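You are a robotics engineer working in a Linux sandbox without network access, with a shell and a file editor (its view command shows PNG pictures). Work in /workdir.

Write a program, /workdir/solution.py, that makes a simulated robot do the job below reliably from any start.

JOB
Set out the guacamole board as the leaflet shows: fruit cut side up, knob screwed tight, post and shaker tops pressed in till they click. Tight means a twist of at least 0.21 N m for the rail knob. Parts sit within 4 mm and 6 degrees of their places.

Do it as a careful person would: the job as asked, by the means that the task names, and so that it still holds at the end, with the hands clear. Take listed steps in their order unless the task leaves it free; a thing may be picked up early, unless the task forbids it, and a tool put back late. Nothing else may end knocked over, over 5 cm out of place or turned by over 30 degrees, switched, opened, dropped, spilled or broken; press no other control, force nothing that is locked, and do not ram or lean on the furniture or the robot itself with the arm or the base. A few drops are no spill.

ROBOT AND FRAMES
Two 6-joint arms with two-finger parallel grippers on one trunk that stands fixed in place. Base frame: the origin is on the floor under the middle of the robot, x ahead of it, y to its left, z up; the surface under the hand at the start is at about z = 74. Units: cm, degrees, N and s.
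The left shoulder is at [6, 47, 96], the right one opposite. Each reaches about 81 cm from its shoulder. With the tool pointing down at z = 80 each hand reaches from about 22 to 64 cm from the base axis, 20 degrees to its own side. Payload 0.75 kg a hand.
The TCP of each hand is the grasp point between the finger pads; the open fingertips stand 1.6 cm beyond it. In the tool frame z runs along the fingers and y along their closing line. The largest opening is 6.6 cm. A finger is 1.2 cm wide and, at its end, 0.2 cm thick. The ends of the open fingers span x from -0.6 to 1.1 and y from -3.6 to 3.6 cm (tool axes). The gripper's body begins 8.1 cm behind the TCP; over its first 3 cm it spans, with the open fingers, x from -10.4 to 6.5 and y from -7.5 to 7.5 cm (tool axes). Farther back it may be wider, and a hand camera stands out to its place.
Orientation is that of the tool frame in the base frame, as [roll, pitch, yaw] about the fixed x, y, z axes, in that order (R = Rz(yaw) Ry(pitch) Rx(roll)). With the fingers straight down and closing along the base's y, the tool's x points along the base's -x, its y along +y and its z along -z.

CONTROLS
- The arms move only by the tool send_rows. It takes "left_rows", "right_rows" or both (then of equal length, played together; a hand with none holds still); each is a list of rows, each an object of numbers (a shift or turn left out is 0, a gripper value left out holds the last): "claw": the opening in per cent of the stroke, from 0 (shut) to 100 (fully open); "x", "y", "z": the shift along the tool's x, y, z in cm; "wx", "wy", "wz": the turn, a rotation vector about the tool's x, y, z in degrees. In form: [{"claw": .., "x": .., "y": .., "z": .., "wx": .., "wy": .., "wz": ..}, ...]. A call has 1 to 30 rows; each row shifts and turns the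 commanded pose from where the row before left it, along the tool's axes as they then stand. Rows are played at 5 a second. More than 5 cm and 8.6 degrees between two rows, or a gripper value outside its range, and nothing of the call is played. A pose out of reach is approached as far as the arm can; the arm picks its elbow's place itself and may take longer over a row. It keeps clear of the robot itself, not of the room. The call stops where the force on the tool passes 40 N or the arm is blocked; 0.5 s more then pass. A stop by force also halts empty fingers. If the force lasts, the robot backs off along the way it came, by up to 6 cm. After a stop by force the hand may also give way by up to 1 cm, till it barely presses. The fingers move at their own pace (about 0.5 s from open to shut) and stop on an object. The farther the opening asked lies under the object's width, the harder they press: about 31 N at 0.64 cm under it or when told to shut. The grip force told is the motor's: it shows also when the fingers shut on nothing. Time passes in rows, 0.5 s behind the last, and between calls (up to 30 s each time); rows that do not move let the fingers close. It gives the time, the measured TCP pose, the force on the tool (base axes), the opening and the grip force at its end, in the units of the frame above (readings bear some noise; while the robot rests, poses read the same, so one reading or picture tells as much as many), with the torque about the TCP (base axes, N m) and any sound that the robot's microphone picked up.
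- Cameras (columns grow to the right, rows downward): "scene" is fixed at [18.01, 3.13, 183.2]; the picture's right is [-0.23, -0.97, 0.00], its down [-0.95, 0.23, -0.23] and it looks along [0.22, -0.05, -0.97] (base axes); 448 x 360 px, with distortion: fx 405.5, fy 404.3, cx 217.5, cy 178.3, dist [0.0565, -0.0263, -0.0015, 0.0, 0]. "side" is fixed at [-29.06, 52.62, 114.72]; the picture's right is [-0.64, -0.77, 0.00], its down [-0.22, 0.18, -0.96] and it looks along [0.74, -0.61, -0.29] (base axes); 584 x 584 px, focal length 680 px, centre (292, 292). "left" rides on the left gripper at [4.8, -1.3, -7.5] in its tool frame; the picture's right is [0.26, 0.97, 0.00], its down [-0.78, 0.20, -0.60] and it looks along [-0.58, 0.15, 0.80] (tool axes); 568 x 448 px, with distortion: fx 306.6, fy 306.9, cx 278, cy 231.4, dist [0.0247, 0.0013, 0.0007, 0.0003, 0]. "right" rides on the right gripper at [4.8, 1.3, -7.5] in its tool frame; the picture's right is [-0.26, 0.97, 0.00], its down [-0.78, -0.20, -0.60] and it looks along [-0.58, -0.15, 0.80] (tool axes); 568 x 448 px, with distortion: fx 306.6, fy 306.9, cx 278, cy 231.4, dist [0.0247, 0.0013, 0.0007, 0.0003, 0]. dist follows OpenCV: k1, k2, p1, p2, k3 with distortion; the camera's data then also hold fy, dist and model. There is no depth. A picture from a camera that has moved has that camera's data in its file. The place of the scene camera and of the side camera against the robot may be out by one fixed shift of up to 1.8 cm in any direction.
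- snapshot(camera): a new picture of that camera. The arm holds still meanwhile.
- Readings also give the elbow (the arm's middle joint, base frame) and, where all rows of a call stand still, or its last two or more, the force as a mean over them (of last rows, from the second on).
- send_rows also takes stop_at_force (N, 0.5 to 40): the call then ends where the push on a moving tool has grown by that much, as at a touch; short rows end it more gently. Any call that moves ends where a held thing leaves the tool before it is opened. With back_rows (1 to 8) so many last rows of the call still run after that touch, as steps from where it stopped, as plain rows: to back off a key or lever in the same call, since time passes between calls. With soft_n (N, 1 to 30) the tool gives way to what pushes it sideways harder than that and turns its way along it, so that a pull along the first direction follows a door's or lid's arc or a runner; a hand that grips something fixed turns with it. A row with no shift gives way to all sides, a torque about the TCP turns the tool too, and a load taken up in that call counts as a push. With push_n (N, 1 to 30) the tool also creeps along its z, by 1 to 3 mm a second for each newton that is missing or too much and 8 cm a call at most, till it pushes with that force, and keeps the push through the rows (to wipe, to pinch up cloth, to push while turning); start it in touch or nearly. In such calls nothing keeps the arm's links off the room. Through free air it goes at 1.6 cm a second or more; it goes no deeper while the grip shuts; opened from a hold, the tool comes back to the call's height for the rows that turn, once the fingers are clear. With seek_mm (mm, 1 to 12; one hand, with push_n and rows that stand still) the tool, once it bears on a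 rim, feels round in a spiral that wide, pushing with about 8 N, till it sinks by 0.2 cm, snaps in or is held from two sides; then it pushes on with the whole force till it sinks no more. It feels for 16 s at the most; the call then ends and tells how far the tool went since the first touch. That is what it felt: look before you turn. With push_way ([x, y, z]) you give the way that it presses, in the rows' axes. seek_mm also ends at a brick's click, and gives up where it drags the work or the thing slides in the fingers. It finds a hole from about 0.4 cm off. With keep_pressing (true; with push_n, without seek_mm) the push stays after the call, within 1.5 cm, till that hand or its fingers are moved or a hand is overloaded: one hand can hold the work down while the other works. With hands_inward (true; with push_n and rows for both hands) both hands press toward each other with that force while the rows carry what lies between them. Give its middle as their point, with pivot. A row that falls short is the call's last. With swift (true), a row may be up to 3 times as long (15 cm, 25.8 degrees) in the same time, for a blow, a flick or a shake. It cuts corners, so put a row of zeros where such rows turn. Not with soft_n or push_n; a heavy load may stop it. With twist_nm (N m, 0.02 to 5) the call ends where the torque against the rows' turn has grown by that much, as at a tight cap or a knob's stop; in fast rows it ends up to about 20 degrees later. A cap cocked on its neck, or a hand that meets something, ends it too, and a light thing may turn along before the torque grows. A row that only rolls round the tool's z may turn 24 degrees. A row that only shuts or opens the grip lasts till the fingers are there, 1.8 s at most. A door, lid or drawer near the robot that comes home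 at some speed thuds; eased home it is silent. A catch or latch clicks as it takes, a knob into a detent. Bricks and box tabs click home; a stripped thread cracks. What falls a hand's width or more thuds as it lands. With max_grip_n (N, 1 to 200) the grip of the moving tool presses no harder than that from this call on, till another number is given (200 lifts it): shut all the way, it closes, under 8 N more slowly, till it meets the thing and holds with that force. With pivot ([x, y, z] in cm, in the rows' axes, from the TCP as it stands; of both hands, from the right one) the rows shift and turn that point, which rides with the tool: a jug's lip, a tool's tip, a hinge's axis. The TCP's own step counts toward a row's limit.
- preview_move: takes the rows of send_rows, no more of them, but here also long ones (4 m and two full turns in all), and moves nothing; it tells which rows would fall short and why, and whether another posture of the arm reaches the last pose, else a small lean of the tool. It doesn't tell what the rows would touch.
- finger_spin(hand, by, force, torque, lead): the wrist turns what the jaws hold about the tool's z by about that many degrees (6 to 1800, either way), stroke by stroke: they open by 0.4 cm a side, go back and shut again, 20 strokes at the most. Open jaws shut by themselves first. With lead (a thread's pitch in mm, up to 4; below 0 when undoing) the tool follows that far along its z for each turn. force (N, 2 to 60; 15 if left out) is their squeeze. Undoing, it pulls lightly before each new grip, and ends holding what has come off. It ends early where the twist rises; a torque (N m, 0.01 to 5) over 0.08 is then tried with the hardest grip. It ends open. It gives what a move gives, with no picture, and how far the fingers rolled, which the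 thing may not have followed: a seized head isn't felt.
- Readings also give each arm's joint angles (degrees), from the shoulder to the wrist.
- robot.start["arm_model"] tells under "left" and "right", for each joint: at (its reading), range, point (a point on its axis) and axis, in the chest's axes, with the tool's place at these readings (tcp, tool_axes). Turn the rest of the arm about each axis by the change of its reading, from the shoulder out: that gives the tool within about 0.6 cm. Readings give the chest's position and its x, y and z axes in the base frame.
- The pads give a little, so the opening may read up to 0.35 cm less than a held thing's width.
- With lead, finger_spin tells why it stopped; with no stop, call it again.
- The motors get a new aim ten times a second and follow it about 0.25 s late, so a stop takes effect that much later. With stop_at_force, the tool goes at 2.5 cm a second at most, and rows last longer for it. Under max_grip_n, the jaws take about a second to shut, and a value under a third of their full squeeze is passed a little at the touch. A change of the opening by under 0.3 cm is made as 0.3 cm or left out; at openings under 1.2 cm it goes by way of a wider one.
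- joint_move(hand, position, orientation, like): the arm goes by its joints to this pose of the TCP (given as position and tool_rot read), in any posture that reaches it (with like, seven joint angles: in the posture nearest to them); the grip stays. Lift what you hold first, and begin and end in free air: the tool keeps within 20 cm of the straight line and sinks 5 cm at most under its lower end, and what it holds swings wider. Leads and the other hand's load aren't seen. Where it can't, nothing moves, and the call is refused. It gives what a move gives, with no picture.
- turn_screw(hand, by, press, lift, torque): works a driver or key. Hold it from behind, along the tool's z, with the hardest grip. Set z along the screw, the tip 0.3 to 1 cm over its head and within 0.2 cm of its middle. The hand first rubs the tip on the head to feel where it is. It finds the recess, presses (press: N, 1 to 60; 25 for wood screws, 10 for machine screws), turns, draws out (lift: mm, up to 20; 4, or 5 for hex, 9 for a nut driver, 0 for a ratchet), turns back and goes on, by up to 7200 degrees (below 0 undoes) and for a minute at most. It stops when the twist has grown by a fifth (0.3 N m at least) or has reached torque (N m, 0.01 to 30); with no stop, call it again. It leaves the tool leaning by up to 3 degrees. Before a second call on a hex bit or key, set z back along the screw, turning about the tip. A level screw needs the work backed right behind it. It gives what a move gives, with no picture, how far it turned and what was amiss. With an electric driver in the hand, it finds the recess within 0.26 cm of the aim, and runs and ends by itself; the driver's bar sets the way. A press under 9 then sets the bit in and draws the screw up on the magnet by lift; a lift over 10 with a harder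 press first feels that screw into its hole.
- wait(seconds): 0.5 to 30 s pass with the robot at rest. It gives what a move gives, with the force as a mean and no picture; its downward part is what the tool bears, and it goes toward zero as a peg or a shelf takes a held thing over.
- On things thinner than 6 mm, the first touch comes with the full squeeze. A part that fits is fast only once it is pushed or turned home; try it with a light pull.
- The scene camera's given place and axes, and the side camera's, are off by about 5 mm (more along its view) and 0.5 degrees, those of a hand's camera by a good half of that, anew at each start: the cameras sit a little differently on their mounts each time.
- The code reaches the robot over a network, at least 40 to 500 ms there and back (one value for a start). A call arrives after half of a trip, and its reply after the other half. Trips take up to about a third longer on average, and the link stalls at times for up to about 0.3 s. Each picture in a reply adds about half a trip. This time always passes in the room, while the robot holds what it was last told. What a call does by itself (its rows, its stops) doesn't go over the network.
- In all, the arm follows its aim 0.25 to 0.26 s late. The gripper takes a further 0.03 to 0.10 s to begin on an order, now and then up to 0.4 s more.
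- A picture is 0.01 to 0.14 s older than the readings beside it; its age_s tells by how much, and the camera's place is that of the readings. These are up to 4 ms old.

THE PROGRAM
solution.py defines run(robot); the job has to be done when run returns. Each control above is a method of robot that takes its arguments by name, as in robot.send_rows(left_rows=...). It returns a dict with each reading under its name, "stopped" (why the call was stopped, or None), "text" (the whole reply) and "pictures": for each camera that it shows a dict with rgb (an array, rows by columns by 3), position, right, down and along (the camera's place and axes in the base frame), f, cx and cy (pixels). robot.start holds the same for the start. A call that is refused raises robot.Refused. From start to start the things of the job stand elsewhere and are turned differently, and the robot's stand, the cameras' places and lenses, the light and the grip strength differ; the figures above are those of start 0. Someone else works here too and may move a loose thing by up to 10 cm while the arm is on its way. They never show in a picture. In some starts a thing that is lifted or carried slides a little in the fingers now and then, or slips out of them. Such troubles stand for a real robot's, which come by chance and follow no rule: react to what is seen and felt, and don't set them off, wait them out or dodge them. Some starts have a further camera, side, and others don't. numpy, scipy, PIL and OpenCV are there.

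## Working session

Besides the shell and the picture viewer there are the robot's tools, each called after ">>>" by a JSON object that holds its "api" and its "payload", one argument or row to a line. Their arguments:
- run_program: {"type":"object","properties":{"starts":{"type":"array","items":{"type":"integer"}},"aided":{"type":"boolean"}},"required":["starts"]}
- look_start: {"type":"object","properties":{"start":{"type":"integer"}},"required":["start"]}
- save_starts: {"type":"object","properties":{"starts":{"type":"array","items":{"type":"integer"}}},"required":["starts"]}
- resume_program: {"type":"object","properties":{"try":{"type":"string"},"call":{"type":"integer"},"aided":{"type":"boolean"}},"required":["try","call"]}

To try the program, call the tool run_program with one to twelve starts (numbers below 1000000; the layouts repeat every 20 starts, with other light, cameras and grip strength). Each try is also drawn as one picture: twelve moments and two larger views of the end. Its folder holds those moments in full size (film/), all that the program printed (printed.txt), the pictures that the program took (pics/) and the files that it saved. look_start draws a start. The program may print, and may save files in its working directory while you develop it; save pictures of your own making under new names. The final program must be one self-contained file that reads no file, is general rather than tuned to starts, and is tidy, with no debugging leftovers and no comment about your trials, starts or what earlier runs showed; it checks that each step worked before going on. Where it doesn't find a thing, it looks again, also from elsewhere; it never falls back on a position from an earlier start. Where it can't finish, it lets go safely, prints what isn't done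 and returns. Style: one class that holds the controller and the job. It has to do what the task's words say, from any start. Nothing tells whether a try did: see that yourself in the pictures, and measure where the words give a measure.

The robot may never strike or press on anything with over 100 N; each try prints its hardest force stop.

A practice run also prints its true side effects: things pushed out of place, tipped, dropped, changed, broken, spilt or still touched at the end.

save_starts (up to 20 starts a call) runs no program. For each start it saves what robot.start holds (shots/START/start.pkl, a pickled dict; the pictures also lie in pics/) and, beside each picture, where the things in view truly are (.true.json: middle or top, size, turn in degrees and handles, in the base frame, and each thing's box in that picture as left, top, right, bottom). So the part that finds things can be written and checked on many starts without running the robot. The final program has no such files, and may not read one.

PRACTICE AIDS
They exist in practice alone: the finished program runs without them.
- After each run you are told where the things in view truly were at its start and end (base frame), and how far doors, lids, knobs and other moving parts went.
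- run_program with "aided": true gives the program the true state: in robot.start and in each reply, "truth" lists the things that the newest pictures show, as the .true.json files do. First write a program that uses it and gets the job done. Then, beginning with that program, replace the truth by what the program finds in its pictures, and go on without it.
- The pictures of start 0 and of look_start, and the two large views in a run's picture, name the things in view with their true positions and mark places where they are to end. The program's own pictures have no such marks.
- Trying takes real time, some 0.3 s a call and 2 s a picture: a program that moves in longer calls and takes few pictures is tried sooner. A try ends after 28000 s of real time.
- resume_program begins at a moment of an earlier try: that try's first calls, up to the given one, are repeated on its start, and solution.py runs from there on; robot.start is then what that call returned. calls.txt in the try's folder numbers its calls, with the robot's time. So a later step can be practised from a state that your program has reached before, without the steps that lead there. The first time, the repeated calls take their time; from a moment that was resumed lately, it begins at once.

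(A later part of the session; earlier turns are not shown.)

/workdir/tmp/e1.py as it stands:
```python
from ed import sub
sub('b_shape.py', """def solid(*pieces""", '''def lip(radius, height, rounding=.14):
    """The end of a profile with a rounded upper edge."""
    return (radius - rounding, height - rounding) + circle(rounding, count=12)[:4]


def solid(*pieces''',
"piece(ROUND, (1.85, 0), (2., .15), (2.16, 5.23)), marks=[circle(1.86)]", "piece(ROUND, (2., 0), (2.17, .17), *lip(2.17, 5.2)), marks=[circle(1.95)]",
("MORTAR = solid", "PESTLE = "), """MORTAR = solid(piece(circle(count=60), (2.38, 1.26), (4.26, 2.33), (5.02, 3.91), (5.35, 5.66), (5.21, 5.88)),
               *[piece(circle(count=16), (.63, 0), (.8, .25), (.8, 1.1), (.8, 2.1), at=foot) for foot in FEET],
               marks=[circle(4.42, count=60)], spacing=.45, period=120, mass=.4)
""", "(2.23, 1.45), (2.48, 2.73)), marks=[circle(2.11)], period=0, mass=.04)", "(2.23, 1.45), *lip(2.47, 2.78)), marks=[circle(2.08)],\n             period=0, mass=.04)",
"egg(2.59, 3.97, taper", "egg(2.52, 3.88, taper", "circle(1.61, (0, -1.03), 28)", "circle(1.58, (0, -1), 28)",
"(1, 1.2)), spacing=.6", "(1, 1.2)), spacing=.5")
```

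```bash
cd /workdir && cat src/f_plan.py src/g_hand.py
```

```text
    # ------------------------------------------------------------ planning a carry

    def relief(self, *but):
        """A map of how high things reach, with one layer for each margin around them."""
        heights, patches = np.full((700, 500), TABLE, np.float32), []
        for shape, pose in self.bodies(*but):
            for rings in (carry(pose, p.rings) for p in shape.pieces):
                for low, high in zip(rings, rings[1:]):
                    cuts = np.linspace(low, high, 2 + int(norm(high[0] - low[0]) / 1.5))
                    patches += [(pair[:, 2].max(), shape, pair) for pair in map(np.vstack, zip(cuts, cuts[1:]))]
        for top, shape, points in sorted(patches, key=lambda patch: patch[0]):
            hull = cv2.convexHull(np.int32(np.round((points[:, :2] - MAP_CORNER) / CELL)))
            cv2.fillConvexPoly(heights, hull, TABLE + TRAY_FLOOR if shape is TRAY else top)
            if shape is TRAY:
                cv2.polylines(heights, [hull], True, top, 3)
        discs = [cv2.getStructuringElement(cv2.MORPH_ELLIPSE, (2 * round(m / CELL) - 1,) * 2) for m in MARGINS]
        return np.dstack([cv2.dilate(heights, disc) for disc in discs])

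    @staticmethod
    def intrusion(relief, poses, points):
        """How deep some points, carried by each of many poses, reach into each layer of the relief."""
        placed = np.float32(points @ poses[:, :3, :3].swapaxes(1, 2) + poses[:, None, :3, 3])
        return (sample(relief, (placed[..., :2] - np.float32(MAP_CORNER)) / CELL) - placed[..., 2:]).max(1)

    @staticmethod
    def opening(width):
        return min(STROKE, width + 1.4)

    def grasp_costs(self, arm, thing, pose, relief):
        """How awkward each hold of a part is, from each of the sides that look alike."""
        grasps, widths, costs = grasps_of(thing.shape)
        tools = pose @ grasps
        lifted = tools + 7 * np.outer((0, 0, 1, 0), (0, 0, 0, 1))
        leeway = np.minimum(self.leeway(arm, tools), self.leeway(arm, lifted) + 4)
        costs = costs + 1.5 * np.exp(-leeway.clip(0) / 7) + joints_of(arm.side, tools)[..., 3::2]**2 @ (8e-5, 3e-5)
        costs += 3 * (1 + tools[..., 2, 2])
        for tool in thing.bad_grips:
            costs += 6 * np.exp(-np.square((tools - tool) / (.5, .5, .5, 3)).sum((-2, -1)))
        costs[(leeway < 1) | (abs(tools[..., 2, 1]) > .35) | (tools[..., 2, 2] > -.3)] = NEVER
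        for width in set(widths.ravel()):
            some = (widths == width) & (costs < NEVER)
            if some.any():
                depths = self.intrusion(relief, tools[some], hand_points(self.opening(width)))
                costs[some] += np.clip(2 * depths, 0, 1) @ MARGIN_COSTS + NEVER * (depths[:, 0] > .8)
        return costs

    def stopovers(self, thing, relief):
        """Poses in which a thing may be set down for a new grip: on the board's flat parts, and where the rail lay."""
        spots = [carry(self.board(), (x, y, 0)) for x, y in FLAT_SPOTS if thing.shape.radius < 3]
        spots += [carry(self.rail_home, (0, y, 0)) for y in span(10, 5)]
        poses = []
        for spot in spots:
            spot[2] = self.ground(spot)
            options = stances(thing.shape)[::2 if thing.shape.period > 90 else 1]
            if tilt_of(thing.pose) > 45 and thing.shape.height > 1.5 * thing.shape.radius:
                options += stances(thing.shape, True)[:18:2]
            options = np.array([shifted(pose, spot) for pose in options])
            poses += list(options[self.intrusion(relief, options, thing.shape.corners)[:, 2] < .2])
        return poses

    def plan(self, thing):
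        """The first leg of the best way to bring a thing to its place, with as many new grips as that takes."""
        relief, poses, costs = self.relief(thing), [thing.pose, self.board() @ thing.place], []
        for more in ([], self.stopovers(thing, relief)):
            poses += more
            costs += [[self.grasp_costs(arm, thing, pose, relief) for arm in self.arms]
                      for pose in poses[len(costs):]]
            best = np.min(costs, -1)                     # pose, arm, hold
            best[1] *= 1.5
            legs = best[:, None] + best[None] + LEG_COST
            steps = legs.min((2, 3))
            onward = np.where(np.arange(len(poses)) == 1, 0, NEVER)
            for _ in range(4):
                onward = np.minimum(onward, (steps + onward).min(1))
            if onward[0] < 2 * LEG_COST:
                break
        note('plan', thing.name, onward[0], len(poses))  #DBG
        if onward[0] >= NEVER:
            return None
        to = (steps[0] + onward)[1:].argmin() + 1
        side, hold = np.unravel_index(legs[0, to].argmin(), best.shape[1:])
        grasps, widths, _ = grasps_of(thing.shape)
        grasp, last = (grasps[hold, costs[k][side][hold].argmin()] for k in (0, to))
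        return Record(arm=self.arms[side], grasp=grasp, width=widths[hold, 0], final=to == 1,
                      costs=(best[0, side, hold], best[to, side, hold]),  #DBG
                      target=inv(self.board()) @ poses[to] @ last @ inv(grasp))

    # ------------------------------------------------------------ picking and placing

    def swing(self, arm, start, goal, pace):
        """Poses from start to goal along which the joints turn evenly, while a held thing stays as level as it can."""
        first, last = joints_of(arm.side, start), joints_of(arm.side, goal)
        rough = [chain(arm.side, joints)[0] for joints in np.linspace(first, last, 5)]
        turns = np.r_[(last - first) / 1.5, [4 * norm(difference(*pair)[3:]) for pair in zip(rough, rough[1:])]]
        count = int(max(norm(goal[:3, 3] - start[:3, 3]) / pace, abs(turns).max() / 8)) + 2
        speeds = np.minimum(1, np.minimum(np.arange(count) + 1, np.arange(count)[::-1] + 1) / 2)
        shares, paths = (np.cumsum(speeds) / speeds.sum())[:, None], []
        for righting, timing in product((1, .5, 0) if arm.held else (0,), (1, 2.5, .4)):
            path = []
            for share, joints in zip(shares, first + (last - first) * shares**np.r_[1, 1, 1, [timing] * 3]):
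                pose = chain(arm.side, joints)[0]
                up = pose[:3, :3] @ unit((1 - share) * start[2, :3] + share * goal[2, :3])
                turn = righting * np.degrees(np.arccos(min(up[2], 1))) * unit(np.cross(up, UP))
                path.append(twist(np.r_[0, 0, 0, turn], carry(pose, -HAND * UP)) @ pose)
            paths.append(np.array(path))
            if self.leeway(arm, paths[-1]).min() > min(2, self.leeway(arm, start), self.leeway(arm, goal)) - 3:
                break
        return paths[-1]

    def travel(self, arm, goal, width=None):
        """Takes the hand up, over all that stands in the way, and down to the goal."""
        start, points, pace = self.tool(arm), hand_points(self.width(arm) if width is None else STROKE), 4.5
        if arm.held:
            points, pace = np.vstack([points, carry(arm.grip, arm.held.shape.points)]), 3
        path = self.swing(arm, start, goal, pace)
        poses = np.array([start] + self.line(start, *path, pace=1.5))
        clear = (poses[:, 2, 3] + self.intrusion(self.relief(arm.held), poses, points)[:, -1]).max() + 1.3
        clear += 4 * arm.held.shape.mass if arm.held else 0
        path[:, 2, 3] = np.maximum(np.linspace(start[2, 3], goal[2, 3], len(path)), clear)
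        rise = self.line(start, shifted(start, (clear - start[2, 3]) * UP), pace=pace) if clear > start[2, 3] else []
        fall = self.line(path[-1], goal, pace=pace) if clear > goal[2, 3] else []
        note(' travel', arm.side, goal[:3, 3], 'clear', clear, 'rows', len(rise), len(path), len(fall), 'leeway', self.leeway(arm, path).min())  #DBG
        if arm.held: note('   tilt on the way', max(tilt_of(p @ arm.grip) for p in path))  #DBG
        if not self.follow(arm, rise + list(path) + fall, width):
            raise InterruptedError('the arm was stopped on its way')

    def jaws(self, arm, width, **options):
        self.send(arm, [arm.command], [width], **options)

    def pick(self, thing, leg):
        """Grips a thing as planned, checking its place on the way down."""
        arm, planned = leg.arm, thing.pose
        self.park(self.arms[arm is self.left])
        self.travel(arm, shifted(planned @ leg.grasp, 4.5 * UP), self.opening(leg.width))
        for above in (True, False):
            if not self.refind(thing, [self.look(arm)]):
                raise InterruptedError(f'the {thing.name} is not seen where it was')
            if norm(difference(thing.pose, planned) / (1, 1, 1, 15, 15, 15)) > 1.2:
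                raise InterruptedError(f'the {thing.name} stands otherwise than planned')
            goal = thing.pose @ leg.grasp
            note('  pick miss', difference(goal, self.tool(arm)))  #DBG
            if above:
                self.move(arm, shifted(goal, 3 * UP), goal, pace=2)
            elif norm(difference(goal, self.tool(arm))[:3]) > .15:
                self.move(arm, self.steer(arm, FINGERTIP, carry(goal, FINGERTIP) - carry(self.tool(arm), FINGERTIP)))
        self.jaws(arm, 0, max_grip_n=HOLDS[thing.shape][0])
        note('  closed', self.width(arm), self.reading[arm.side + '_grip_force'], difference(goal, self.tool(arm)))  #DBG
        if not -.8 < self.width(arm) - leg.width < .6:
            self.jaws(arm, self.opening(leg.width))
            raise InterruptedError(f'the fingers missed the {thing.name}')
        arm.held, arm.grip, arm.pinch = thing, inv(self.tool(arm)) @ thing.pose, leg.width
        arm.grip[1, 3] -= (arm.grip @ leg.grasp)[1, 3]
        arm.origin = inv(self.board()) @ thing.pose

    def let_go(self, arm):
        thing, arm.held = arm.held, None
        self.jaws(arm, self.opening(arm.pinch) - .3)
        self.move(arm, shifted(self.tool(arm), 4.5 * UP), pace=2)

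    def line_up(self, arm, target, entry, within):
        """Brings the held thing over a target (in the board's frame), looking till it is there."""
        thing = arm.held
        above = shifted(self.board() @ target, (max(entry, .6) + .9) * UP) @ inv(arm.grip)
        if norm(difference(above, self.tool(arm))[:2]) > 2:
            self.travel(arm, above)
        for _ in range(4):
            self.look(arm)
            goal = shifted(self.board() @ target, (entry + .7) * UP)
            miss = difference(goal, thing.pose)
            miss[5] *= thing.shape.period > 0
            note('  line up', miss)  #DBG
            if abs(miss[:3]).max() > .5 or norm(miss[3:]) > 2:
                self.move(arm, twist(miss, thing.pose[:3, 3]) @ self.tool(arm), pace=1)
            if abs(miss[:3]).max() < .7 and norm(miss[3:]) < 3:
                break
        self.settle(arm, arm.grip[:3, 3], goal[:3, 3] - .7 * UP, within)

    @staticmethod
    def can_press(arm):
        """Whether the held thing bears a push, and is gripped near enough to its middle to pass one on."""
        return arm.held.shape not in (CUP, LIME, AVOCADO) and norm(inv(arm.grip)[:2, 3]) < 6.5

    def feel_in(self, arm):
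        down = -self.tool(arm)[2, :3]
        self.call('send_rows', **{arm.side + '_rows': [{'x': 0}] * 2}, push_n=9, seek_mm=4, push_way=down.tolist())
        self.rest(arm)
        self.check_hold(arm)
        self.doubt[:3, :3] += np.diag([.05, .05, .1])**2

    def press_home(self, arm):
        """Presses down ever harder till the catch is heard to take."""
        for force in (24, 30, 34):
            if not self.catch.clicked:
                self.press(arm, force)

    def seat(self, arm, target):
        """One try at getting the held thing into its place; if that fails, it is lifted off again."""
        thing = arm.held
        if thing.shape is CUP and self.rail.pose is not None:
            askew = wrap(yaw_of(inv(self.board()) @ self.rail.pose), RAIL.period)
            target = shifted(target, (-.7 * np.radians(askew) * target[1, 3], 0, 0))
        ahead = [entry for entry in thing.entries[:-1] if not self.sits(thing, .5, entry - .3, 15)]
        for entry in ahead + thing.entries[-1:]:
            self.line_up(arm, target, entry, .08)
            foot, floor = arm.grip[:3, 3], (self.board() @ target)[:3, 3]
            self.lower(arm, foot, floor[2] + max(entry - .7, -.25))
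            note('  entered', difference(inv(self.board()) @ thing.pose, target))  #DBG
            stuck = thing.pose[2, 3] > floor[2] + max(entry - .35, .25)
            if stuck:
                break
        if stuck and self.can_press(arm):
            if entry == thing.entries[-1]:
                self.feel_in(arm)
        elif thing.pose[2, 3] < floor[2] + max(entry - .25, .6):
            if thing.pose[2, 3] > floor[2] + 1:
                self.move(arm, shifted(self.tool(arm), floor + .3 * UP - thing.pose[:3, 3]), pace=1)
            self.lower(arm, foot, floor[2] - .25)
        note('  down', difference(inv(self.board()) @ thing.pose, target))  #DBG
        self.look(arm)
        note('  seen', difference(inv(self.board()) @ thing.pose, target)); note_truth(self, thing)  #DBG
        if self.sits(thing, .5, np.clip(.6 * thing.entries[-1], .35, .55), 11 if thing is self.rail else 8):
            return True
        self.move(arm, shifted(self.tool(arm), (floor[2] + entry + .8 - thing.pose[2, 3]) * UP), pace=1)
        return False

    def set_down(self, arm, target):
        self.line_up(arm, target, .4, .15)
        self.lower(arm, arm.grip[:3, 3], (self.board() @ target)[2, 3] - .25)
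        self.let_go(arm)
```

```bash
cd /workdir && cat src/h_job.py src/dev.py; cat build.py
```

```text
    # ------------------------------------------------------------ the job

    def sits(self, thing, aside=.35, above=.35, degrees=5):
        """Whether a thing is known to be in its place, within some limits."""
        if thing.pose is None:
            return False
        pose = inv(self.board() @ thing.place) @ thing.pose
        turn = abs(wrap(yaw_of(pose), thing.shape.period)) if thing.shape.period else 0
        return norm(pose[:2, 3]) < aside and pose[2, 3] < above and max(tilt_of(pose), turn) < degrees

    def inspect(self, thing):
        """Measures a thing from two sides; if it is gone, it counts as lost."""
        if not self.refind(thing, self.look_round(thing, middle_of(thing.shape, thing.pose), 45, 20, 2)):
            thing.bad_sightings.append(thing.pose[:3, 3])
            self.lose(thing)

    def carry_leg(self, thing, leg):
        """Takes a thing to its place or to a stopover. True if it is seen to stand there."""
        arm, seated = leg.arm, self.sits(thing)
        self.pick(thing, leg)
        if not leg.final:
            self.set_down(arm, leg.target)
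        elif seated or any(self.seat(arm, leg.target) for _ in range(4)):
            if thing in (self.catch, self.rail) and self.can_press(arm):
                self.press_home(arm)
            if thing is self.catch and not thing.clicked:
                thing.bad_grips.append(self.tool(arm))
            self.let_go(arm)
        else:
            raise InterruptedError(f'the {thing.name} did not go in')
        seen = self.refind(thing, [self.look(arm)])
        note('  SET', thing.name, leg.final, seen, difference(inv(self.board()) @ thing.pose, leg.target)); note_truth(self, thing)  #DBG
        return seen and (self.sits(thing) or not leg.final)

    def back_out(self, arm):
        """Gets a hand clear after a mishap. What it holds goes back where it came from, or else straight down."""
        for _ in range(3):
            with suppress(InterruptedError):
                self.move(arm, shifted(self.tool(arm), 3 * UP), pace=2)
                if arm.held:
                    self.set_down(arm, arm.origin)
                return
        if arm.held:
            gap = -self.intrusion(self.relief(arm.held), arm.held.pose[None], arm.held.shape.points)[0, 0]
            self.move(arm, shifted(self.tool(arm), -gap * UP), pace=1)
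            self.let_go(arm)

    def bring(self, thing):
        """Brings a thing to its place, with new grips and new looks as needed. True once it is seen to sit there."""
        for _ in range(9):
            if thing.pose is None and not self.hunt(thing):
                return False
            if self.sits(thing) and (thing.clicked or thing is not self.catch):
                return True
            if thing.shape is MORTAR:
                self.find_feet(thing)
            if thing.pose is None:
                continue
            note_truth(self, thing); note('   believed', (inv(self.board()) @ thing.pose)[:3, 3], yaw_of(inv(self.board()) @ thing.pose), tilt_of(thing.pose))  #DBG
            leg = self.plan(thing)
            if leg is None:
                return False
            note('LEG', thing.name, leg.arm.side, leg.final, 'lean', np.degrees(np.arcsin(-leg.grasp[2, 0])), np.array(leg.costs))  #DBG
            planned = thing.pose @ leg.grasp
            try:
                if self.carry_leg(thing, leg):
                    continue
            except InterruptedError as trouble:
                print(f'Trying again: {trouble}.')
                note('TROUBLE', trouble)  #DBG
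                thing.bad_grips.append(self.board() @ leg.target @ leg.grasp if leg.arm.held else planned)
                self.back_out(leg.arm)
            if thing.pose is not None:
                self.inspect(thing)
        return False

    def stroke_for(self, knob):
        """The arm and the tool poses (in the knob's frame) of the longest easy clockwise turn about the knob."""
        grasps, relief, strokes = grasps_of(KNOB)[0], self.relief(knob, self.post), []
        for arm in self.arms:
            costs = self.grasp_costs(arm, knob, knob.pose, relief)
            worst = costs
            for count in range(1, 13):
                worst = np.maximum(worst, np.roll(costs, count, 1))
                hold, side = np.unravel_index(worst.argmin(), worst.shape)
                strokes.append((worst.min() + 30 / count, arm, grasps[hold, side], 10 * count))
        return min(strokes, key=lambda stroke: stroke[0])[1:]

    def screw(self, knob):
        """Runs the knob down with a light grip, and tightens it with a firm one. True once it holds against that."""
        def turned(angle):
            return self.board() @ level((RAIL_X, 0, height), -angle) @ grasp

        def stroke(grip, step, limit):
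            """One turn, and back with open fingers. True if the knob resisted with the limit's twist."""
            angles = np.linspace(0, sweep_angle, int(sweep_angle / step) + 2)[1:31]
            self.jaws(arm, 0, max_grip_n=grip)
            if self.width(arm) < 2.3:
                self.jaws(arm, 5)
                return False
            self.follow(arm, [shifted(turned(angle), -.4 * UP) for angle in angles], twist_nm=limit)
            resisted = 'torque' in str(self.stopped) or self.reading[arm.side + '_torque'][2] > limit
            reached = -yaw_of(self.tool(arm) @ inv(turned(0)))
            note('   turned', grip, resisted, reached, difference(turned(reached), self.tool(arm))[:3], self.width(arm), self.reading[arm.side + '_torque'], self.reading[arm.side + '_contact_force'])  #DBG
            if resisted and limit == TIGHT:
                self.press_home(arm)
            self.jaws(arm, 5)
            self.follow(arm, [turned(angle) for angle in np.linspace(reached, 0, 3 + int(abs(reached) / 7.5))[1:]])
            return resisted

        height, seat, knob.pose = knob.place[2, 3], RAIL_Z + RAIL.height, self.board() @ knob.place
        arm, grasp, sweep_angle = self.stroke_for(knob)
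        note('STROKE', arm.side, sweep_angle, 'lean', np.degrees(np.arcsin(-grasp[2, 0])))  #DBG
        self.park(self.arms[arm is self.left])
        self.travel(arm, shifted(turned(0), 3 * UP), 5)
        self.move(arm, turned(0), pace=1.5)
        firm, held_firm = False, 0
        for count in range(45):
            view = self.look(arm)
            found = self.measure(knob, [view], self.board() @ level((RAIL_X, 0, height)), [.05, .05, .3, 1, 1, 1],
                                 (9, 6, 4, 3, 2, 2))
            knob.pose = found.pose
            height = np.clip(knob.pose[2, 3] - TABLE - THICKNESS, seat, knob.place[2, 3] + .15)
            note('  knob', found.quality, (inv(self.board()) @ knob.pose)[:3, 3]); note_truth(self, knob); trace_things(self, view)  #DBG
            if held_firm == 2 or found.quality < .2:
                break
            resisted = stroke(200, 3, TIGHT) if firm else stroke(16, 7.5, SNUG)
            held_firm = held_firm + 1 if firm and resisted else 0
            firm = resisted or count > 30
        self.move(arm, shifted(self.tool(arm), 4.5 * UP), pace=2)
        self.inspect(self.rail)
        if self.rail.pose is not None: note('  RAIL', difference(inv(self.board()) @ self.rail.pose, self.rail.place)); note_truth(self, self.rail); note_truth(self, knob)  #DBG
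        return held_firm == 2 and height < seat + .45

    def do_step(self, thing):
        """One step of the leaflet. True if it is seen, heard or felt to be done."""
        self.catch = thing if thing.shape is TOP else self.post
        self.glance()
        if thing is not self.knob:
            return self.bring(thing)
        for _ in range(2):
            if not self.bring(thing):
                break
            checkpoint(self, 'screw')  #DBG
            if self.screw(thing):
                return True
            self.inspect(thing)
        return False

    def review(self):
        """Looks the board over from both sides; a part that no longer sits in its place counts as not done."""
        views = []
        for y in (11, 4, -4, -11):
            views += self.look_round(None, carry(self.board(), (0, y, 3)), 55, 27, 2)
        views = [view for view in views if view.anchored]
        for thing in self.steps[::-1]:
            if thing.done and not any(other.done and other.base is thing for other in self.steps):
                for again in (False, True):
                    if again:
                        self.inspect(thing)
                    thing.done = (again or self.refind(thing, views)) and self.sits(thing, .45, .6, 8)
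                    if thing.pose is not None: note('REVIEW', thing.name, thing.done, difference(inv(self.board()) @ thing.pose, thing.place)); note_truth(self, thing)  #DBG
                    if thing.done:
                        break
        self.knob.done = self.knob.done and self.post.clicked

    def work(self):
        """Goes through the steps that are left; each waits for the one that it builds on."""
        for thing in self.steps:
            if not thing.done and (thing.base is None or thing.base.done):
                checkpoint(self, thing.name)  #DBG
                try:
                    thing.done = self.do_step(thing)
                except InterruptedError as trouble:
                    print(f'The {thing.name} has to wait: {trouble}.')
                    note('WAIT', trouble)  #DBG
                    for arm in self.arms:
                        self.back_out(arm)
                note('DONE', thing.name, thing.done)  #DBG

    def run(self):
        try:
            if self.scene_pose is None:  #DBG
                self.survey()  #DBG
            self.survey = lambda: 0  #DBG
            self.survey()
            for _ in range(3):
                self.work()
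                checkpoint(self, 'review')  #DBG
                self.review()
                if all(thing.done for thing in self.steps):
                    break
        except InterruptedError as trouble:
            print(f'Giving up: {trouble}.')
        for arm in self.arms:
            with suppress(InterruptedError):
                if arm.held:
                    self.back_out(arm)
                self.park(arm)
        left = [thing.name for thing in self.steps if not thing.done]
        print('Not done: ' + ', '.join(left) + '.' if left else 'The board is set out.')


def run(robot):
    Job(robot).run()


# ======== development only
import pickle as _pk, time as _tm, traceback as _tb, os as _os
_LOG = Record(out=None, calls=0, time=0., moves=[], views=[], t0=_tm.time(), truth=None)
np.set_printoptions(suppress=True, precision=2, linewidth=220)


def note(*a):
    s = ' '.join(f'{x:.2f}' if isinstance(x, (float, np.floating)) else str(x) for x in a)
    print(f'[{_LOG.calls} {_LOG.time:.0f}s]', s, file=_LOG.out, flush=True)


def trace_move(arm, aim, run, err, weight, miss, last):
    _LOG.moves.append(dict(call=_LOG.calls, side=arm.side, aim=aim, run=run, err=err, weight=weight, miss=miss, last=last, heading=arm.heading.copy(), held=arm.held.name if arm.held else None))


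def _things(job):
    return [{k: (v.copy() if isinstance(v, np.ndarray) else v) for k, v in vars(t).items() if not isinstance(v, Record)} for t in job.things]


def trace_view(job, view, picture, arm):
    if _LOG.out is None: return
    p = {k: v for k, v in picture.items() if k != 'rgb'}
    p['png'] = cv2.imencode('.jpg', picture['rgb'], [cv2.IMWRITE_JPEG_QUALITY, 97, cv2.IMWRITE_JPEG_SAMPLING_FACTOR, cv2.IMWRITE_JPEG_SAMPLING_FACTOR_444])[1]
    view.entry = dict(call=_LOG.calls, side=arm.side if arm else 'scene', picture=p, pose=view.pose, board=job.board(), errors=job.errors.copy(),
                      width=job.width(arm) if arm else None, mount=arm.mount if arm else None, read=arm.read if arm else None, anchored=getattr(view, 'anchored', None),
                      things=_things(job), truth=_LOG.truth, held=arm.held.name if arm and arm.held else None)
    _LOG.views.append(view.entry)


def trace_things(job, view):
    if hasattr(view, 'entry'): view.entry['things'] = _things(job)


class _Proxy:
    def __init__(s, robot):
        s.r, s.start, s.Refused = robot, robot.start, robot.Refused

    def __getattr__(s, name):
        def f(**kw):
            r = getattr(s.r, name)(**kw)
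            _LOG.calls += 1
            _LOG.time = r.get('time', _LOG.time)
            _LOG.truth = r.get('truth', _LOG.truth)
            extra = {k: v for k, v in r.items() if not k.startswith(('left_', 'right_', 'chest', 'left joints', 'right joints')) and k not in ('text', 'truth', 'pictures', 'time', 'taken', 'stopped', 'stops so far')}
            if extra: note('   EXTRA', name, extra, *[(r[s + '_torque'], r[s + '_contact_force']) for s in ('left', 'right') if s + '_rows' in kw])
            return r
        return f


def run(robot):
    _LOG.out = open('out.txt', 'w')
    _LOG.truth = robot.start.get('truth')
    try:
        _main(_Proxy(robot))
    except Exception:
        note(_tb.format_exc()); print('CRASH', _tb.format_exc()[-300:])
    finally:
        note('real', _tm.time() - _LOG.t0, 'cpu', _tm.process_time(), 'MB', __import__('resource').getrusage(0).ru_maxrss // 1024)
        _pk.dump(dict(moves=_LOG.moves, views=_LOG.views), open('log.pkl', 'wb'))


def checkpoint(job, label):
    r = job.call('wait', seconds=.5)
    plain = lambda o: {k: v for k, v in vars(o).items() if isinstance(v, (np.ndarray, float, int, str, bool, type(None)))}
    _pk.dump(dict(job=plain(job), things=[plain(t) for t in job.things], arms=[plain(a) for a in job.arms], calls=_LOG.calls,
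                  held=[a.held and job.things.index(a.held) for a in job.arms]), open(_key(r), 'wb'))
    note('CHECKPOINT', label)


def _key(r):
    return '/workdir/states/%.1f_%.0f_%.0f.pkl' % (r['time'], r['left_position'][0], r['right_position'][0])


def restore(robot):
    job = Job.__new__(Job)
    if robot.start['time'] < 1:
        job.__init__(robot); return job
    now = robot.start; robot.start = _pk.load(open('/workdir/shots/0/start.pkl', 'rb')); job.__init__(robot); job.reading = now
    d = _pk.load(open(_key(now), 'rb')); _LOG.calls = d['calls']
    for o, v in zip([job] + job.things + job.arms, [d['job']] + d['things'] + d['arms']): vars(o).update(v)
    for a, h in zip(job.arms, d['held']): a.held = h and job.things[h]
    return job


def _main(robot):
    restore(robot).run()


def note_truth(job, thing):
    T = _LOG.truth or []
    b = [t for t in T if t['name'] == 'guacamole board']
    C = [t for t in T if thing.name in t['name'] and (thing.name != 'rail' or t['name'] == 'cup rail')]
    if b and C:
        B = level((*b[0]['centre'][:2], 76.35), np.clip(yaw_of(job.board()), b[0]['yaw'] + 89.5, b[0]['yaw'] + 90.5))
        t = min(C, key=lambda t: norm(np.array(t['centre']) - thing.pose[:3, 3]))
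        note('  TRUTH', t['name'], carry(inv(B), t['centre']), 'foot', t['foot_top_z'][0] - 76.35, 'yaw', t['yaw'] - b[0]['yaw'], 'tilt', t['tilt'], 'board', b[0]['centre'], b[0]['yaw'])
#!/usr/bin/env python3
import sys,glob
src=''.join(open(f).read() for f in sorted(glob.glob('/workdir/src/?_*.py')))
dev=src+open('/workdir/src/dev.py').read()
open('/workdir/lib.py','w').write(dev)
if 'final' in sys.argv:
    out=''.join(l for l in src.splitlines(True) if not l.rstrip().endswith('#DBG'))
else:
    out=dev+''.join('\n\n'+open(f).read() for f in sys.argv[1:] if f!='lib')
compile(out,'solution.py','exec')
if 'lib' not in sys.argv: open('/workdir/solution.py','w').write(out)
import dis,builtins,re
def _names(c):
    for i in dis.get_instructions(c):
        if i.opname in('LOAD_GLOBAL',): yield i.argval
    for k in c.co_consts:
        if hasattr(k,'co_code'): yield from _names(k)
G={'__name__':'x'}; c=compile(out,'solution.py','exec'); exec(c,G)
bad={n for n in _names(c) if n not in G and not hasattr(builtins,n)}
assigned={a for l in out.splitlines() if ' = ' in l for a in re.findall(r'self\.(\w+)',l.rsplit(' = ',1)[0])}
bad|={a for a in re.findall(r'self\.(\w+)',out) if a not in assigned and not hasattr(G['Job'],a)}
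if bad: print('UNDEFINED',bad); sys.exit(1)
```

```bash
cd /workdir && ls runs | tail -12 && cat lg.py rg.py ed.py && ./lg.py '019_start1' 'cup' 'LEG|line up|settle|entered|down|seen |TRUTH|EXTRA|SET|DONE' 90 | cut -c1-170
```

```text
018_start6
018_start8
019_start0
019_start1
019_start11
019_start12
019_start14
019_start2
019_start4
019_start5
019_start7
019_start9
#!/usr/bin/env python3
# lg.py runglob step regex [maxlines] : log lines of a step
import sys,glob,re
for d in sorted(glob.glob('/workdir/runs/'+sys.argv[1]),key=lambda d:(d.split('_')[0],int(re.findall(r'start(\d+)',d)[0]))):
    on=sys.argv[2]=='.'; out=[]
    for l in open(d+'/out.txt'):
        if 'CHECKPOINT' in l: on=re.search(sys.argv[2],l.split('CHECKPOINT')[1]) is not None
        if on and re.search(sys.argv[3],l):
            l=re.sub(r' \d+s\]',']',l.strip(),count=1); l=re.sub(r'(?<![\d])0\.(?=\d)','.',re.sub(' +',' ',l)).replace('[ ','[')
            l=re.sub(r"; the commanded pose is now the measured one|the (left|right) tool went since the |EXTRA send_rows |array|it sank and bears again, or is |stopped in | \((left|right) hand\)| board \[.*",'',l)
            out.append(l[:170])
    if out: print('==',d.split('/')[-1]); print('\n'.join(out[:int(sys.argv[4]) if len(sys.argv)>4 else 99]))
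#!/usr/bin/env python3
# rg.py 019.1 from to [regex] [width]
import sys,re
d='/workdir/runs/'+sys.argv[1].replace('.','_start'); a,b=int(sys.argv[2]),int(sys.argv[3]); print('==',sys.argv[1])
for l in open(d+'/out.txt'):
    m=re.match(r'\[(\d+) ',l)
    if m and a<=int(m[1])<=b and re.search(sys.argv[4] if len(sys.argv)>4 else '.',l):
        l=re.sub(r' \d+s\]',']',l.strip(),count=1); l=re.sub(r'(?<![\d])0\.(?=\d)','.',re.sub(' +',' ',l)).replace('[ ','[')
        l=re.sub(r"; the commanded pose is now the measured one|the (left|right) tool went since the |EXTRA send_rows |array|it sank and bears again, or is |stopped in | \((left|right) hand\)| board \[.*",'',l)
        print(l[:int(sys.argv[5]) if len(sys.argv)>5 else 130])
def sub(p,*pairs):
    p='/workdir/src/'+p; s=open(p).read()
    for a,b in zip(pairs[::2],pairs[1::2]):
        if isinstance(a,tuple):
            i=s.index(a[0]); j=s.index(a[1],i+1) if a[1] else len(s); s=s[:i]+b+s[j:]
        else:
            assert s.count(a)==1,(p,a,s.count(a)); s=s.replace(a,b)
    open(p,'w').write(s)
== 019_start1
[230] TRUTH onion cup [4.72 -26.65 .75] foot -1.85 yaw -4.00 tilt 0
[230] LEG onion cup right True lean 35.00 [1.12 1.52]
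[232] view right False q .00 seen .00 sup .00 False
[234] view right False q .00 seen .00 sup .00 False
[238] view right True q .86 seen .07 sup 56.81 False
[238] line up [.54 -.17 .72 1.17 -2.21 -0. ]
[239] {'heard': 'pop'} ([-.08, .04, -.02], [4.7, 5.6, -2.1])
[240] view right True q .83 seen .06 sup 51.54 False
[240] line up [.09 -.04 .25 -1.96 .71 -0. ]
[241] settle [-.09 -.15] .43
[242] settle [-.12 -.01] .35
[243] settle [-.13 -.23] .04
[244] settle [-.08 -.01] .50
[245] settle [-.09 -.04] .48
[246] settle [.02 -.14] -.04
[248] {'heard': 'pop'} ([.02, .02, -.02], [-.8, -2.0, -.4])
[248] entered [-.07 -.07 2.45 -.38 .89 .15]
[250] down [-.16 -.07 .16 -.52 1.04 .08]
[251] view right True q .75 seen .09 sup 63.18 False
[251] seen [-.55 -.38 .39 -.76 2.55 -.77]
[251] TRUTH onion cup [7.88 10.92 2.65] foot -.05 yaw 100.00 tilt 3
[253] view right True q .85 seen .06 sup 49.11 False
[253] line up [.06 .03 -.41 .81 -1.51 0. ]
[253] settle [-.03 -.29] 1.11
[254] settle [-.06 -.03] 1.90
[255] entered [-.49 .11 2.58 -1.39 2.77 .01]
[257] down [-.15 .09 .11 -1.61 3.18 .26]
[258] view right True q .59 seen .10 sup 57.22 False
[258] seen [-.18 -.22 .24 -3.72 3.81 .49]
[258] TRUTH onion cup [7.9 11.11 2.75] foot -.05 yaw 100.00 tilt 5
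[261] view right True q .83 seen .04 sup 35.06 False
[261] SET onion cup True True [-.12 -.1 .04 0. -0. .51]
[261] TRUTH onion cup [7.78 10.92 2.55] foot -.05 yaw 101.00 tilt 0
[261] DONE onion cup True
[264] TRUTH tomato cup [1.96 27.43 .75] foot -1.85 yaw -10.00 tilt 0
[264] LEG tomato cup left True lean 20.00 [.46 .61]
[266] view left True q .85 seen .62 sup 445.38 False
[268] view left True q .78 seen .63 sup 416.09 False
[271] view left True q .88 seen .15 sup 122.06 False
[271] line up [.2 -.1 -.02 -1.02 -.69 0. ]
[271] settle [.07 -.38] .72
[272] settle [-.08 .18] 1.41
[273] settle [0. .02] 1.24
[274] entered [-.15 .15 2.49 2.04 1.7 -.41]
[276] down [-.11 .02 .15 2.31 1.99 -.77]
[277] view left True q .79 seen .08 sup 56.29 False
[277] seen [-.36 .39 .18 3.34 3.14 -.87]
[277] TRUTH tomato cup [7.79 4.6 2.65] foot -.05 yaw 6.00 tilt 2
[279] view left True q .86 seen .15 sup 111.19 False
[279] line up [.57 -.58 -.3 -3.9 -3.65 0. ]
[281] view left True q .83 seen .15 sup 112.52 False
[281] line up [-.2 .04 .3 2.1 .72 0. ]
[282] settle [-0. -.25] .44
[283] settle [.02 .01] .66
[284] entered [-.22 .22 2.45 .97 .94 -.83]
[286] down [-.08 0. .1 1.11 1.38 -1.16]
[287] view left True q .83 seen .08 sup 62.58 False
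[287] seen [-.04 .18 .07 1.25 -.08 -1.12]
[287] TRUTH tomato cup [7.88 4.6 2.65] foot -.05 yaw 5.00 tilt 1
[290] view left True q .73 seen .18 sup 116.02 False
[290] SET tomato cup True True [-.06 .07 .06 0. 0. -1.2 ]
[290] TRUTH tomato cup [7.79 4.7 2.55] foot -.05 yaw 5.00 tilt 0
[290] DONE tomato cup True
[293] TRUTH cilantro cup [-5.97 29.96 .75] foot -1.85 yaw -5.00 tilt 0
[293] LEG cilantro cup left True lean 45.00 [1.66 3.2 ]
[295] view left True q .91 seen .22 sup 199.75 False
[297] view left True q .83 seen .07 sup 62.56 False
[300] view left False q .59 seen .08 sup 36.12 False
[300] line up [.3 -.08 .03 -1.97 -1.96 -0. ]
[301] settle [.11 -.07] .87
[302] settle [-.05 .06] 1.05
[303] entered [.02 .23 2.45 1.4 .4 .04]
[305] down [.09 .09 .07 1.41 .84 .47]
[306] view left True q .74 seen .09 sup 45.93 False
[306] seen [-.03 .2 -.01 1.02 .41 .72]
[306] TRUTH cilantro cup [7.94 -4.94 2.65] foot -.05 yaw 59.00 tilt 1
[309] view left True q .61 seen .11 sup 59.08 False
[309] SET cilantro cup True True [-.01 -.13 .18 0. -0. .75]
[309] TRUTH cilantro cup [7.94 -4.84 2.55] foot -.05 yaw 59.00 tilt 0
[309] DONE cilantro cup True
[312] TRUTH chili cup [16.9 -28.71 .25] foot -2.35 yaw 71.00 tilt 0
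[312] LEG chili cup right True lean 10.00 [.15 .16]
[314] view right False q .00 seen .00 sup .00 False
[316] view right False q .00 seen .00 sup .00 False
[320] view right True q .76 seen .21 sup 134.87 False
[320] line up [.52 -.58 .19 1.57 -2.25 -0. ]
[321] settle [-.23 -.12] .95
[322] settle [-.25 .04] 1.41
[323] settle [.08 .05] 1.43
[324] settle [-.14 -.23] 1.16
```

```bash
cd /workdir && cat cal/e4.py && (ulimit -v 3000000; ./py cal/e4.py 2>&1 | cut -c1-260 | head -40); ./lg.py '019*' 'screw' 'pressed|heard|turned 200' 12 | cut -c1-110 | head -90
```

```text
import sys; sys.path.insert(0,'/workdir/cal')
from e1 import *
import re
for d in sorted(glob.glob('runs/'+sys.argv[1]),key=lambda d:int(d.split('start')[1])):
    T=open(d+'/out.txt').read(); marks=[(int(m[1]),m[2][:4]) for m in re.finditer(r'\[(\d+) .*CHECKPOINT (screw|onion|mortar|review)',T)]+[(int(m[1]),f'RAIL={wrap(float(m[2]),180):.1f}') for m in re.finditer(r'\[(\d+) .*RAIL .* (\S+?) *\]',T)]+[(int(m[1]),'F') for m in re.finditer(r'\[(\d+) .*turned 200',T)]
    last=None
    for e in load(d[5:])['views']:
        X={t['name']:t for t in e['truth'] or []}
        if e['call']>min(marks)[0] and all(n in X for n in('guacamole board','cup rail','rail post')) and X['cup rail']['tilt']<2:
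            b=X['guacamole board']['yaw']; s=f"{wrap(X['cup rail']['yaw']-b,90):.0f}/{wrap(X['rail post']['yaw']-b,90):.0f}"
            if s!=last: marks.append((e['call'],s))
            last=s
    print(d[5:],' '.join(s for _,s in sorted(marks))[:230])
Traceback (most recent call last):
  File "/workdir/cal/e4.py", line 4, in <module>
    for d in sorted(glob.glob('runs/'+sys.argv[1]),key=lambda d:int(d.split('start')[1])):
                                      ~~~~~~~~^^^
IndexError: list index out of range
== 019_start0
[239] turned 200 True 2.18 [0. .04 -.05] 2.85 [.07, -.02, .03] [1.0, .8, -1.8]
[240] {'heard': 'snap'} ([.01, -.14, .06], [2.5, 1.8, 18.2])
[240] pressed 24 [2.5, 1.8, 18.2] [-.04 .05 .34 .31 -.5 -.19]
[246] {'heard': 'pop', 'row 3': 'the torque grew by the amount asked'} ([.05, -.13, -.07], [-3.9, -2.0, -1.1])
[247] turned 200 True .84 [.01 .01 -.14] 2.85 [.06, -.02, .0] [.6, .5, -.5]
[248] {'heard': 'snap'} ([.11, -.08, .0], [-.5, -.6, 19.9])
[248] pressed 24 [-.5, -.6, 19.9] [-.1 .18 .15 .37 -.22 -.25]
== 019_start1
[209] turned 200 True 7.77 [.02 .09 .04] 2.85 [.0, .08, -.01] [1.6, .3, -1.2]
[210] {'heard': 'snap'} ([.1, -.12, -.01], [.0, .0, 19.5])
[210] pressed 24 [.0, .0, 19.5] [-.01 .09 .15 .05 -.39 -.17]
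[216] {'heard': 'pop', 'row 3': 'the torque grew by the amount asked'} ([.11, -.13, -.04], [-3.2, -1.5, -2.3])
[217] turned 200 True 4.40 [.13 -.1 -.23] 2.82 [.08, .06, .06] [1.6, .3, -2.0]
[218] {'heard': 'snap'} ([-.11, .1, .1], [3.0, 2.1, 20.2])
[218] pressed 24 [3.0, 2.1, 20.2] [-.01 -.1 .61 .23 -.67 -.32]
[639] turned 200 True 11.34 [.12 -.11 0. ] 2.82 [.12, -.06, -.03] [1.4, 1.7, -2.0]
[640] {'heard': 'snap'} ([-.07, .01, .15], [3.5, 3.3, 22.0])
[640] pressed 24 [3.5, 3.3, 22.0] [-.03 .12 .12 .19 -.36 -.18]
[645] {'heard': 'pop'} ([.05, -.03, -.11], [-4.1, -1.9, .4])
[647] turned 200 True 12.59 [.09 .04 -.01] 2.85 [-.08, .17, .06] [2.7, 1.5, .5]
== 019_start2
[129] {'heard': 'pop'} ([.07, .02, .04], [-3.2, -3.9, -1.1])
[130] {'heard': 'snap'} ([-.06, .08, .0], [-.4, -.1, -.3])
[134] {'heard': 'pop'} ([.01, -.09, .04], [-2.6, -3.9, 3.3])
[291] turned 200 True 10.35 [.1 -.03 .01] 2.82 [.1, -.13, .0] [.5, .1, -1.1]
[292] {'heard': 'snap'} ([.23, -.23, -.05], [4.7, 1.8, 19.4])
[292] pressed 24 [4.7, 1.8, 19.4] [-.03 .2 -.13 .38 -.14 -.09]
[297] {'heard': 'pop'} ([-.03, .08, -.08], [-4.2, -2.4, .6])
[299] turned 200 True 12.99 [.18 .02 .1 ] 2.82 [.06, -.11, .03] [1.3, .8, -2.1]
[300] {'heard': 'snap'} ([.09, .04, .17], [3.4, 2.0, 22.6])
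[300] pressed 24 [3.4, 2.0, 22.6] [-.01 -.02 .25 .83 -.44 -.45]
[920] turned 200 True 14.43 [.07 -.05 -.13] 2.82 [.09, -.12, .04] [.4, -.2, -.4]
[921] {'heard': 'snap'} ([.17, -.2, .14], [4.2, 3.6, 19.2])
== 019_start4
[123] {'heard': 'pop'} ([-.03, -.05, .04], [-3.8, -4.3, .5])
[124] {'heard': 'snap'} ([-.04, -.03, .05], [-3.4, -4.2, .1])
[128] {'heard': 'pop'} ([-.04, -.07, .04], [-2.5, -3.1, 2.6])
[129] {'heard': 'snap'} ([-.03, .03, -.02], [-1.7, -1.4, .5])
[133] {'heard': 'pop'} ([-.07, .04, .06], [-3.6, -3.6, 3.5])
[225] turned 200 True 10.78 [.1 -.01 0. ] 2.88 [.13, -.2, .0] [-.2, .5, -2.6]
[226] {'heard': 'snap'} ([-.01, .05, .13], [4.5, 2.5, 20.6])
[226] pressed 24 [4.5, 2.5, 20.6] [-.16 .5 -.3 .42 -.04 -.22]
[232] {'heard': 'pop', 'row 3': 'the torque grew by the amount asked'} ([.06, -.09, -.06], [-3.0, -2.1, -1.5])
[233] turned 200 True .72 [.09 -0. -.21] 2.81 [.15, -.25, -.03] [-1.9, -.8, -3.7]
[234] {'heard': 'snap'} ([.04, -.08, .07], [5.3, 1.4, 19.9])
[234] pressed 24 [5.3, 1.4, 19.9] [-.1 .5 -.32 .27 -.17 .03]
== 019_start5
[137] {'heard': 'pop'} ([-.11, .02, -.02], [.1, .7, 1.4])
[139] {'heard': 'snap'} ([-.02, -.06, -.02], [-2.9, -2.7, -.1])
[143] {'heard': 'pop'} ([.04, -.07, .07], [-2.3, -2.3, 1.6])
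[144] {'heard': 'snap'} ([-.04, .04, -.05], [1.6, 1.6, -.7])
[147] {'heard': 'pop'} ([.0, .01, -.01], [-1.1, -1.1, -.7])
[250] turned 200 True 17.86 [.04 -.15 .08] 2.85 [-.11, .13, .07] [-.2, -.3, -2.0]
[251] {'heard': 'snap'} ([.13, -.17, -.07], [1.2, .3, 19.7])
[251] pressed 24 [1.2, .3, 19.7] [-.1 .14 -.11 .3 -.1 -.21]
[257] {'heard': 'pop', 'row 7': 'the torque grew by the amount asked'} ([.14, -.17, -.01], [-1.4, .5, -3.0])
[258] turned 200 True 17.37 [.08 -.12 .11] 2.85 [-.07, .09, .1] [-.6, -.9, -2.3]
[259] {'heard': 'snap'} ([-.02, .03, .17], [3.9, 1.6, 20.6])
[259] pressed 24 [3.9, 1.6, 20.6] [-0. .11 -.01 .11 -.35 -.02]
== 019_start7
[103] {'heard': 'pop'} ([.03, -.03, -.06], [-2.9, -2.9, .9])
[240] turned 200 True 28.82 [.03 -.02 .15] 2.82 [.16, -.17, .04] [-.5, .4, .0]
[241] {'heard': 'snap'} ([.16, -.08, .02], [4.3, 2.3, 20.2])
[241] pressed 24 [4.3, 2.3, 20.2] [-.11 .19 .09 .74 -.16 -.51]
[243] {'heard': 'pop'} ([-.01, -.01, -.01], [-1.7, -1.3, .2])
[248] turned 200 True 8.97 [.06 .07 .06] 2.82 [.07, -.09, .05] [.8, .9, -1.6]
[249] {'heard': 'snap'} ([.01, .05, .09], [6.5, 2.4, 20.7])
[249] pressed 24 [6.5, 2.4, 20.7] [-.14 .32 -.04 .65 -.18 -.53]
[960] turned 200 True 6.54 [-.03 .03 .15] 2.82 [.09, -.05, -.09] [.8, -.3, -2.3]
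[961] {'heard': 'snap'} ([.13, .0, .2], [7.8, 5.2, 19.8])
[961] pressed 24 [7.8, 5.2, 19.8] [-.01 .2 .29 .57 -.66 -.41]
[967] {'heard': 'pop', 'row 4': 'the torque grew by the amount asked'} ([.0, -.13, -.08], [-3.2, -2.8, -.6])
== 019_start9
[124] {'heard': 'pop'} ([-.1, .07, -.06], [.9, -.6, 1.2])
[126] {'heard': 'snap'} ([.06, .0, -.01], [-2.9, -3.3, 1.1])
[129] {'heard': 'pop'} ([-.1, .23, .02], [-1.0, -.3, 2.0])
[131] {'heard': 'snap'} ([-.06, .02, .01], [-1.3, -1.4, .9])
[135] {'heard': 'pop'} ([.01, .06, .05], [-1.9, -3.3, 1.8])
[136] {'heard': 'snap'} ([-.03, -.04, .03], [-2.2, -1.9, -.5])
[140] {'heard': 'pop'} ([-.03, -.03, .05], [-1.9, -3.7, 2.1])
[237] turned 200 True 24.75 [.09 -.02 .03] 2.81 [.08, -.14, -.01] [.0, .1, -2.0]
[238] {'heard': 'snap'} ([.06, -.03, .1], [.9, 1.1, 20.7])
[238] pressed 24 [.9, 1.1, 20.7] [-.08 .3 -.19 .25 .03 -.05]
[243] {'heard': 'pop'} ([-.08, .0, -.01], [-.9, -.4, .9])
[245] turned 200 True 2.81 [.04 .03 .11] 2.84 [.04, .02, .03] [1.6, 1.5, -2.2]
== 019_start11
[128] {'heard': 'pop'} ([-.05, -.08, .05], [-2.2, -2.5, 1.5])
[129] {'heard': 'snap'} ([-.05, -.02, .01], [-1.9, -2.9, -.6])
[132] {'heard': 'pop'} ([.08, -.04, -.06], [-4.0, -1.3, .9])
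```

```bash
cd /workdir && (ulimit -v 3000000; ./py cal/e4.py '019*' 2>&1 | cut -c1-240 | head -40)
```

```text
019_start0 scre -1/0 -4/-2 -5/-2 -4/-2 -4/-1 -5/-2 -4/-1 -5/-2 -4/-1 -5/-2 -3/-2 -4/-2 -3/-1 F F -1/1 RAIL=-0.9 onio -2/0 -2/-1 -3/-1 -2/0 -1/1 mort revi
019_start1 scre 1/0 0/-2 2/0 1/0 0/-1 1/0 -1/-1 0/0 0/-1 0/0 1/0 F 0/-1 F RAIL=-0.3 onio 1/0 mort revi scre 0/-1 F F RAIL=-0.8 scre RAIL=-0.7 revi scre F F -1/-2 RAIL=-0.9 revi
019_start2 scre 0/0 -2/-2 -2/-1 -3/-2 -2/-1 -1/0 -3/-2 -2/-1 -2/-2 -1/-2 -1/-1 -1/-2 0/-2 0/-1 -1/-2 -2/-2 0/0 -2/-2 -1/-2 0/-2 1/0 F 0/-2 F 1/-1 RAIL=1.0 onio 1/0 0/-2 1/-1 2/0 0/-2 2/1 2/0 1/-1 0/-2 2/0 mort 3/1 revi scre 0/-1 F 1/-1 F RA
019_start4 scre 0/0 -2/-2 -1/-1 -2/-1 -1/-1 -2/-1 -1/-1 -2/-1 -1/-1 -2/-2 -1/-1 -2/-2 -1/-1 0/0 F -2/-2 F -1/0 RAIL=-0.5 onio -2/-1 -3/-2 -2/-2 -2/-1 -1/-1 -1/0 -1/-1 mort -2/-1 revi scre -1/-1 F -2/-1 F RAIL=-2.2 revi -2/-2 -1/-1 -2/-2 -1/
019_start5 scre 1/0 -1/-1 -2/-1 -3/-1 -3/-2 -4/-2 -3/-1 -4/-2 -4/-1 -1/2 F -4/-1 F RAIL=-4.4 onio -3/-1 -2/0 -1/1 -2/0 -4/-1 -3/0 -2/1 -3/0 -2/1 -3/0 -4/-2 -3/0 -5/-2 -3/0 -2/1 -1/2 -4/-1 -1/1 -2/1 -2/0 -2/1 mort revi scre F F -2/0 RAIL=-3.
019_start7 scre 0/0 0/-1 0/0 -2/-2 -1/-2 -1/-1 -1/-2 0/-1 0/-2 1/-2 0/-2 1/-2 1/-1 0/-2 1/-2 2/-1 1/-2 2/-1 F 1/-1 F 2/-1 RAIL=1.2 onio 3/0 4/1 4/2 2/0 3/0 2/0 3/0 1/-2 2/0 2/-1 1/-2 2/0 mort 3/0 revi scre 4/2 F 2/0 F 1/-1 RAIL=0.6 scre 1/-
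019_start9 scre 0/0 -3/-2 -4/-2 -3/-2 -4/-2 -2/0 F -3/-1 F -1/1 RAIL=-2.1 onio -2/0 -3/-1 -2/0 -3/-1 -4/-2 -3/-1 -3/0 -3/-1 0/2 -4/-1 -3/-1 -4/-1 -3/-1 -4/-2 -3/-1 -2/0 -3/-1 -3/0 -4/-2 -3/-1 -4/-2 -3/-1 -2/0 mort revi
019_start11 scre 0/0 -2/-2 -1/-2 -2/-2 -2/-1 -2/-2 -1/-1 F -2/-2 F RAIL=-2.2 onio -1/-1 -1/0 -1/-1 -1/0 0/0 -1/0 -1/-1 0/0 -1/-1 -1/0 1/1 -1/-1 0/0 -1/0 mort 0/0 revi scre -2/-2 F F RAIL=-2.5 scre F F RAIL=-2.4 mort revi scre RAIL=-2.2 scre
019_start12 scre 0/0 1/0 -1/-1 -2/-2 -3/-2 -2/-2 -3/-2 -4/-2 -3/-2 -2/-2 -2/-1 0/0 F -2/-1 F -2/-2 RAIL=-2.8 onio -2/-1 -3/-2 -2/-1 -1/0 -1/-1 mort revi scre RAIL=-0.6 scre 1/2 F -1/-1 F -2/-2 RAIL=-2.9 revi scre -2/-1 F F RAIL=-2.4 scre F 
019_start14 scre 0/-1 -1/-2 0/-2 -1/-2 0/-1 -1/-2 0/-1 0/-2 1/-1 0/-1 0/-2 1/-1 0/-2 F 1/-1 F RAIL=1.2 onio 2/0 3/0 2/0 3/0 1/-2 1/-1 2/0 3/0 3/1 1/-1 2/0 2/-1 2/0 4/2 3/1 2/0 3/1 mort 2/0 3/1 1/-1 2/-1 revi scre 2/0 F 2/-1 F 1/-1 RAIL=0.6 
```

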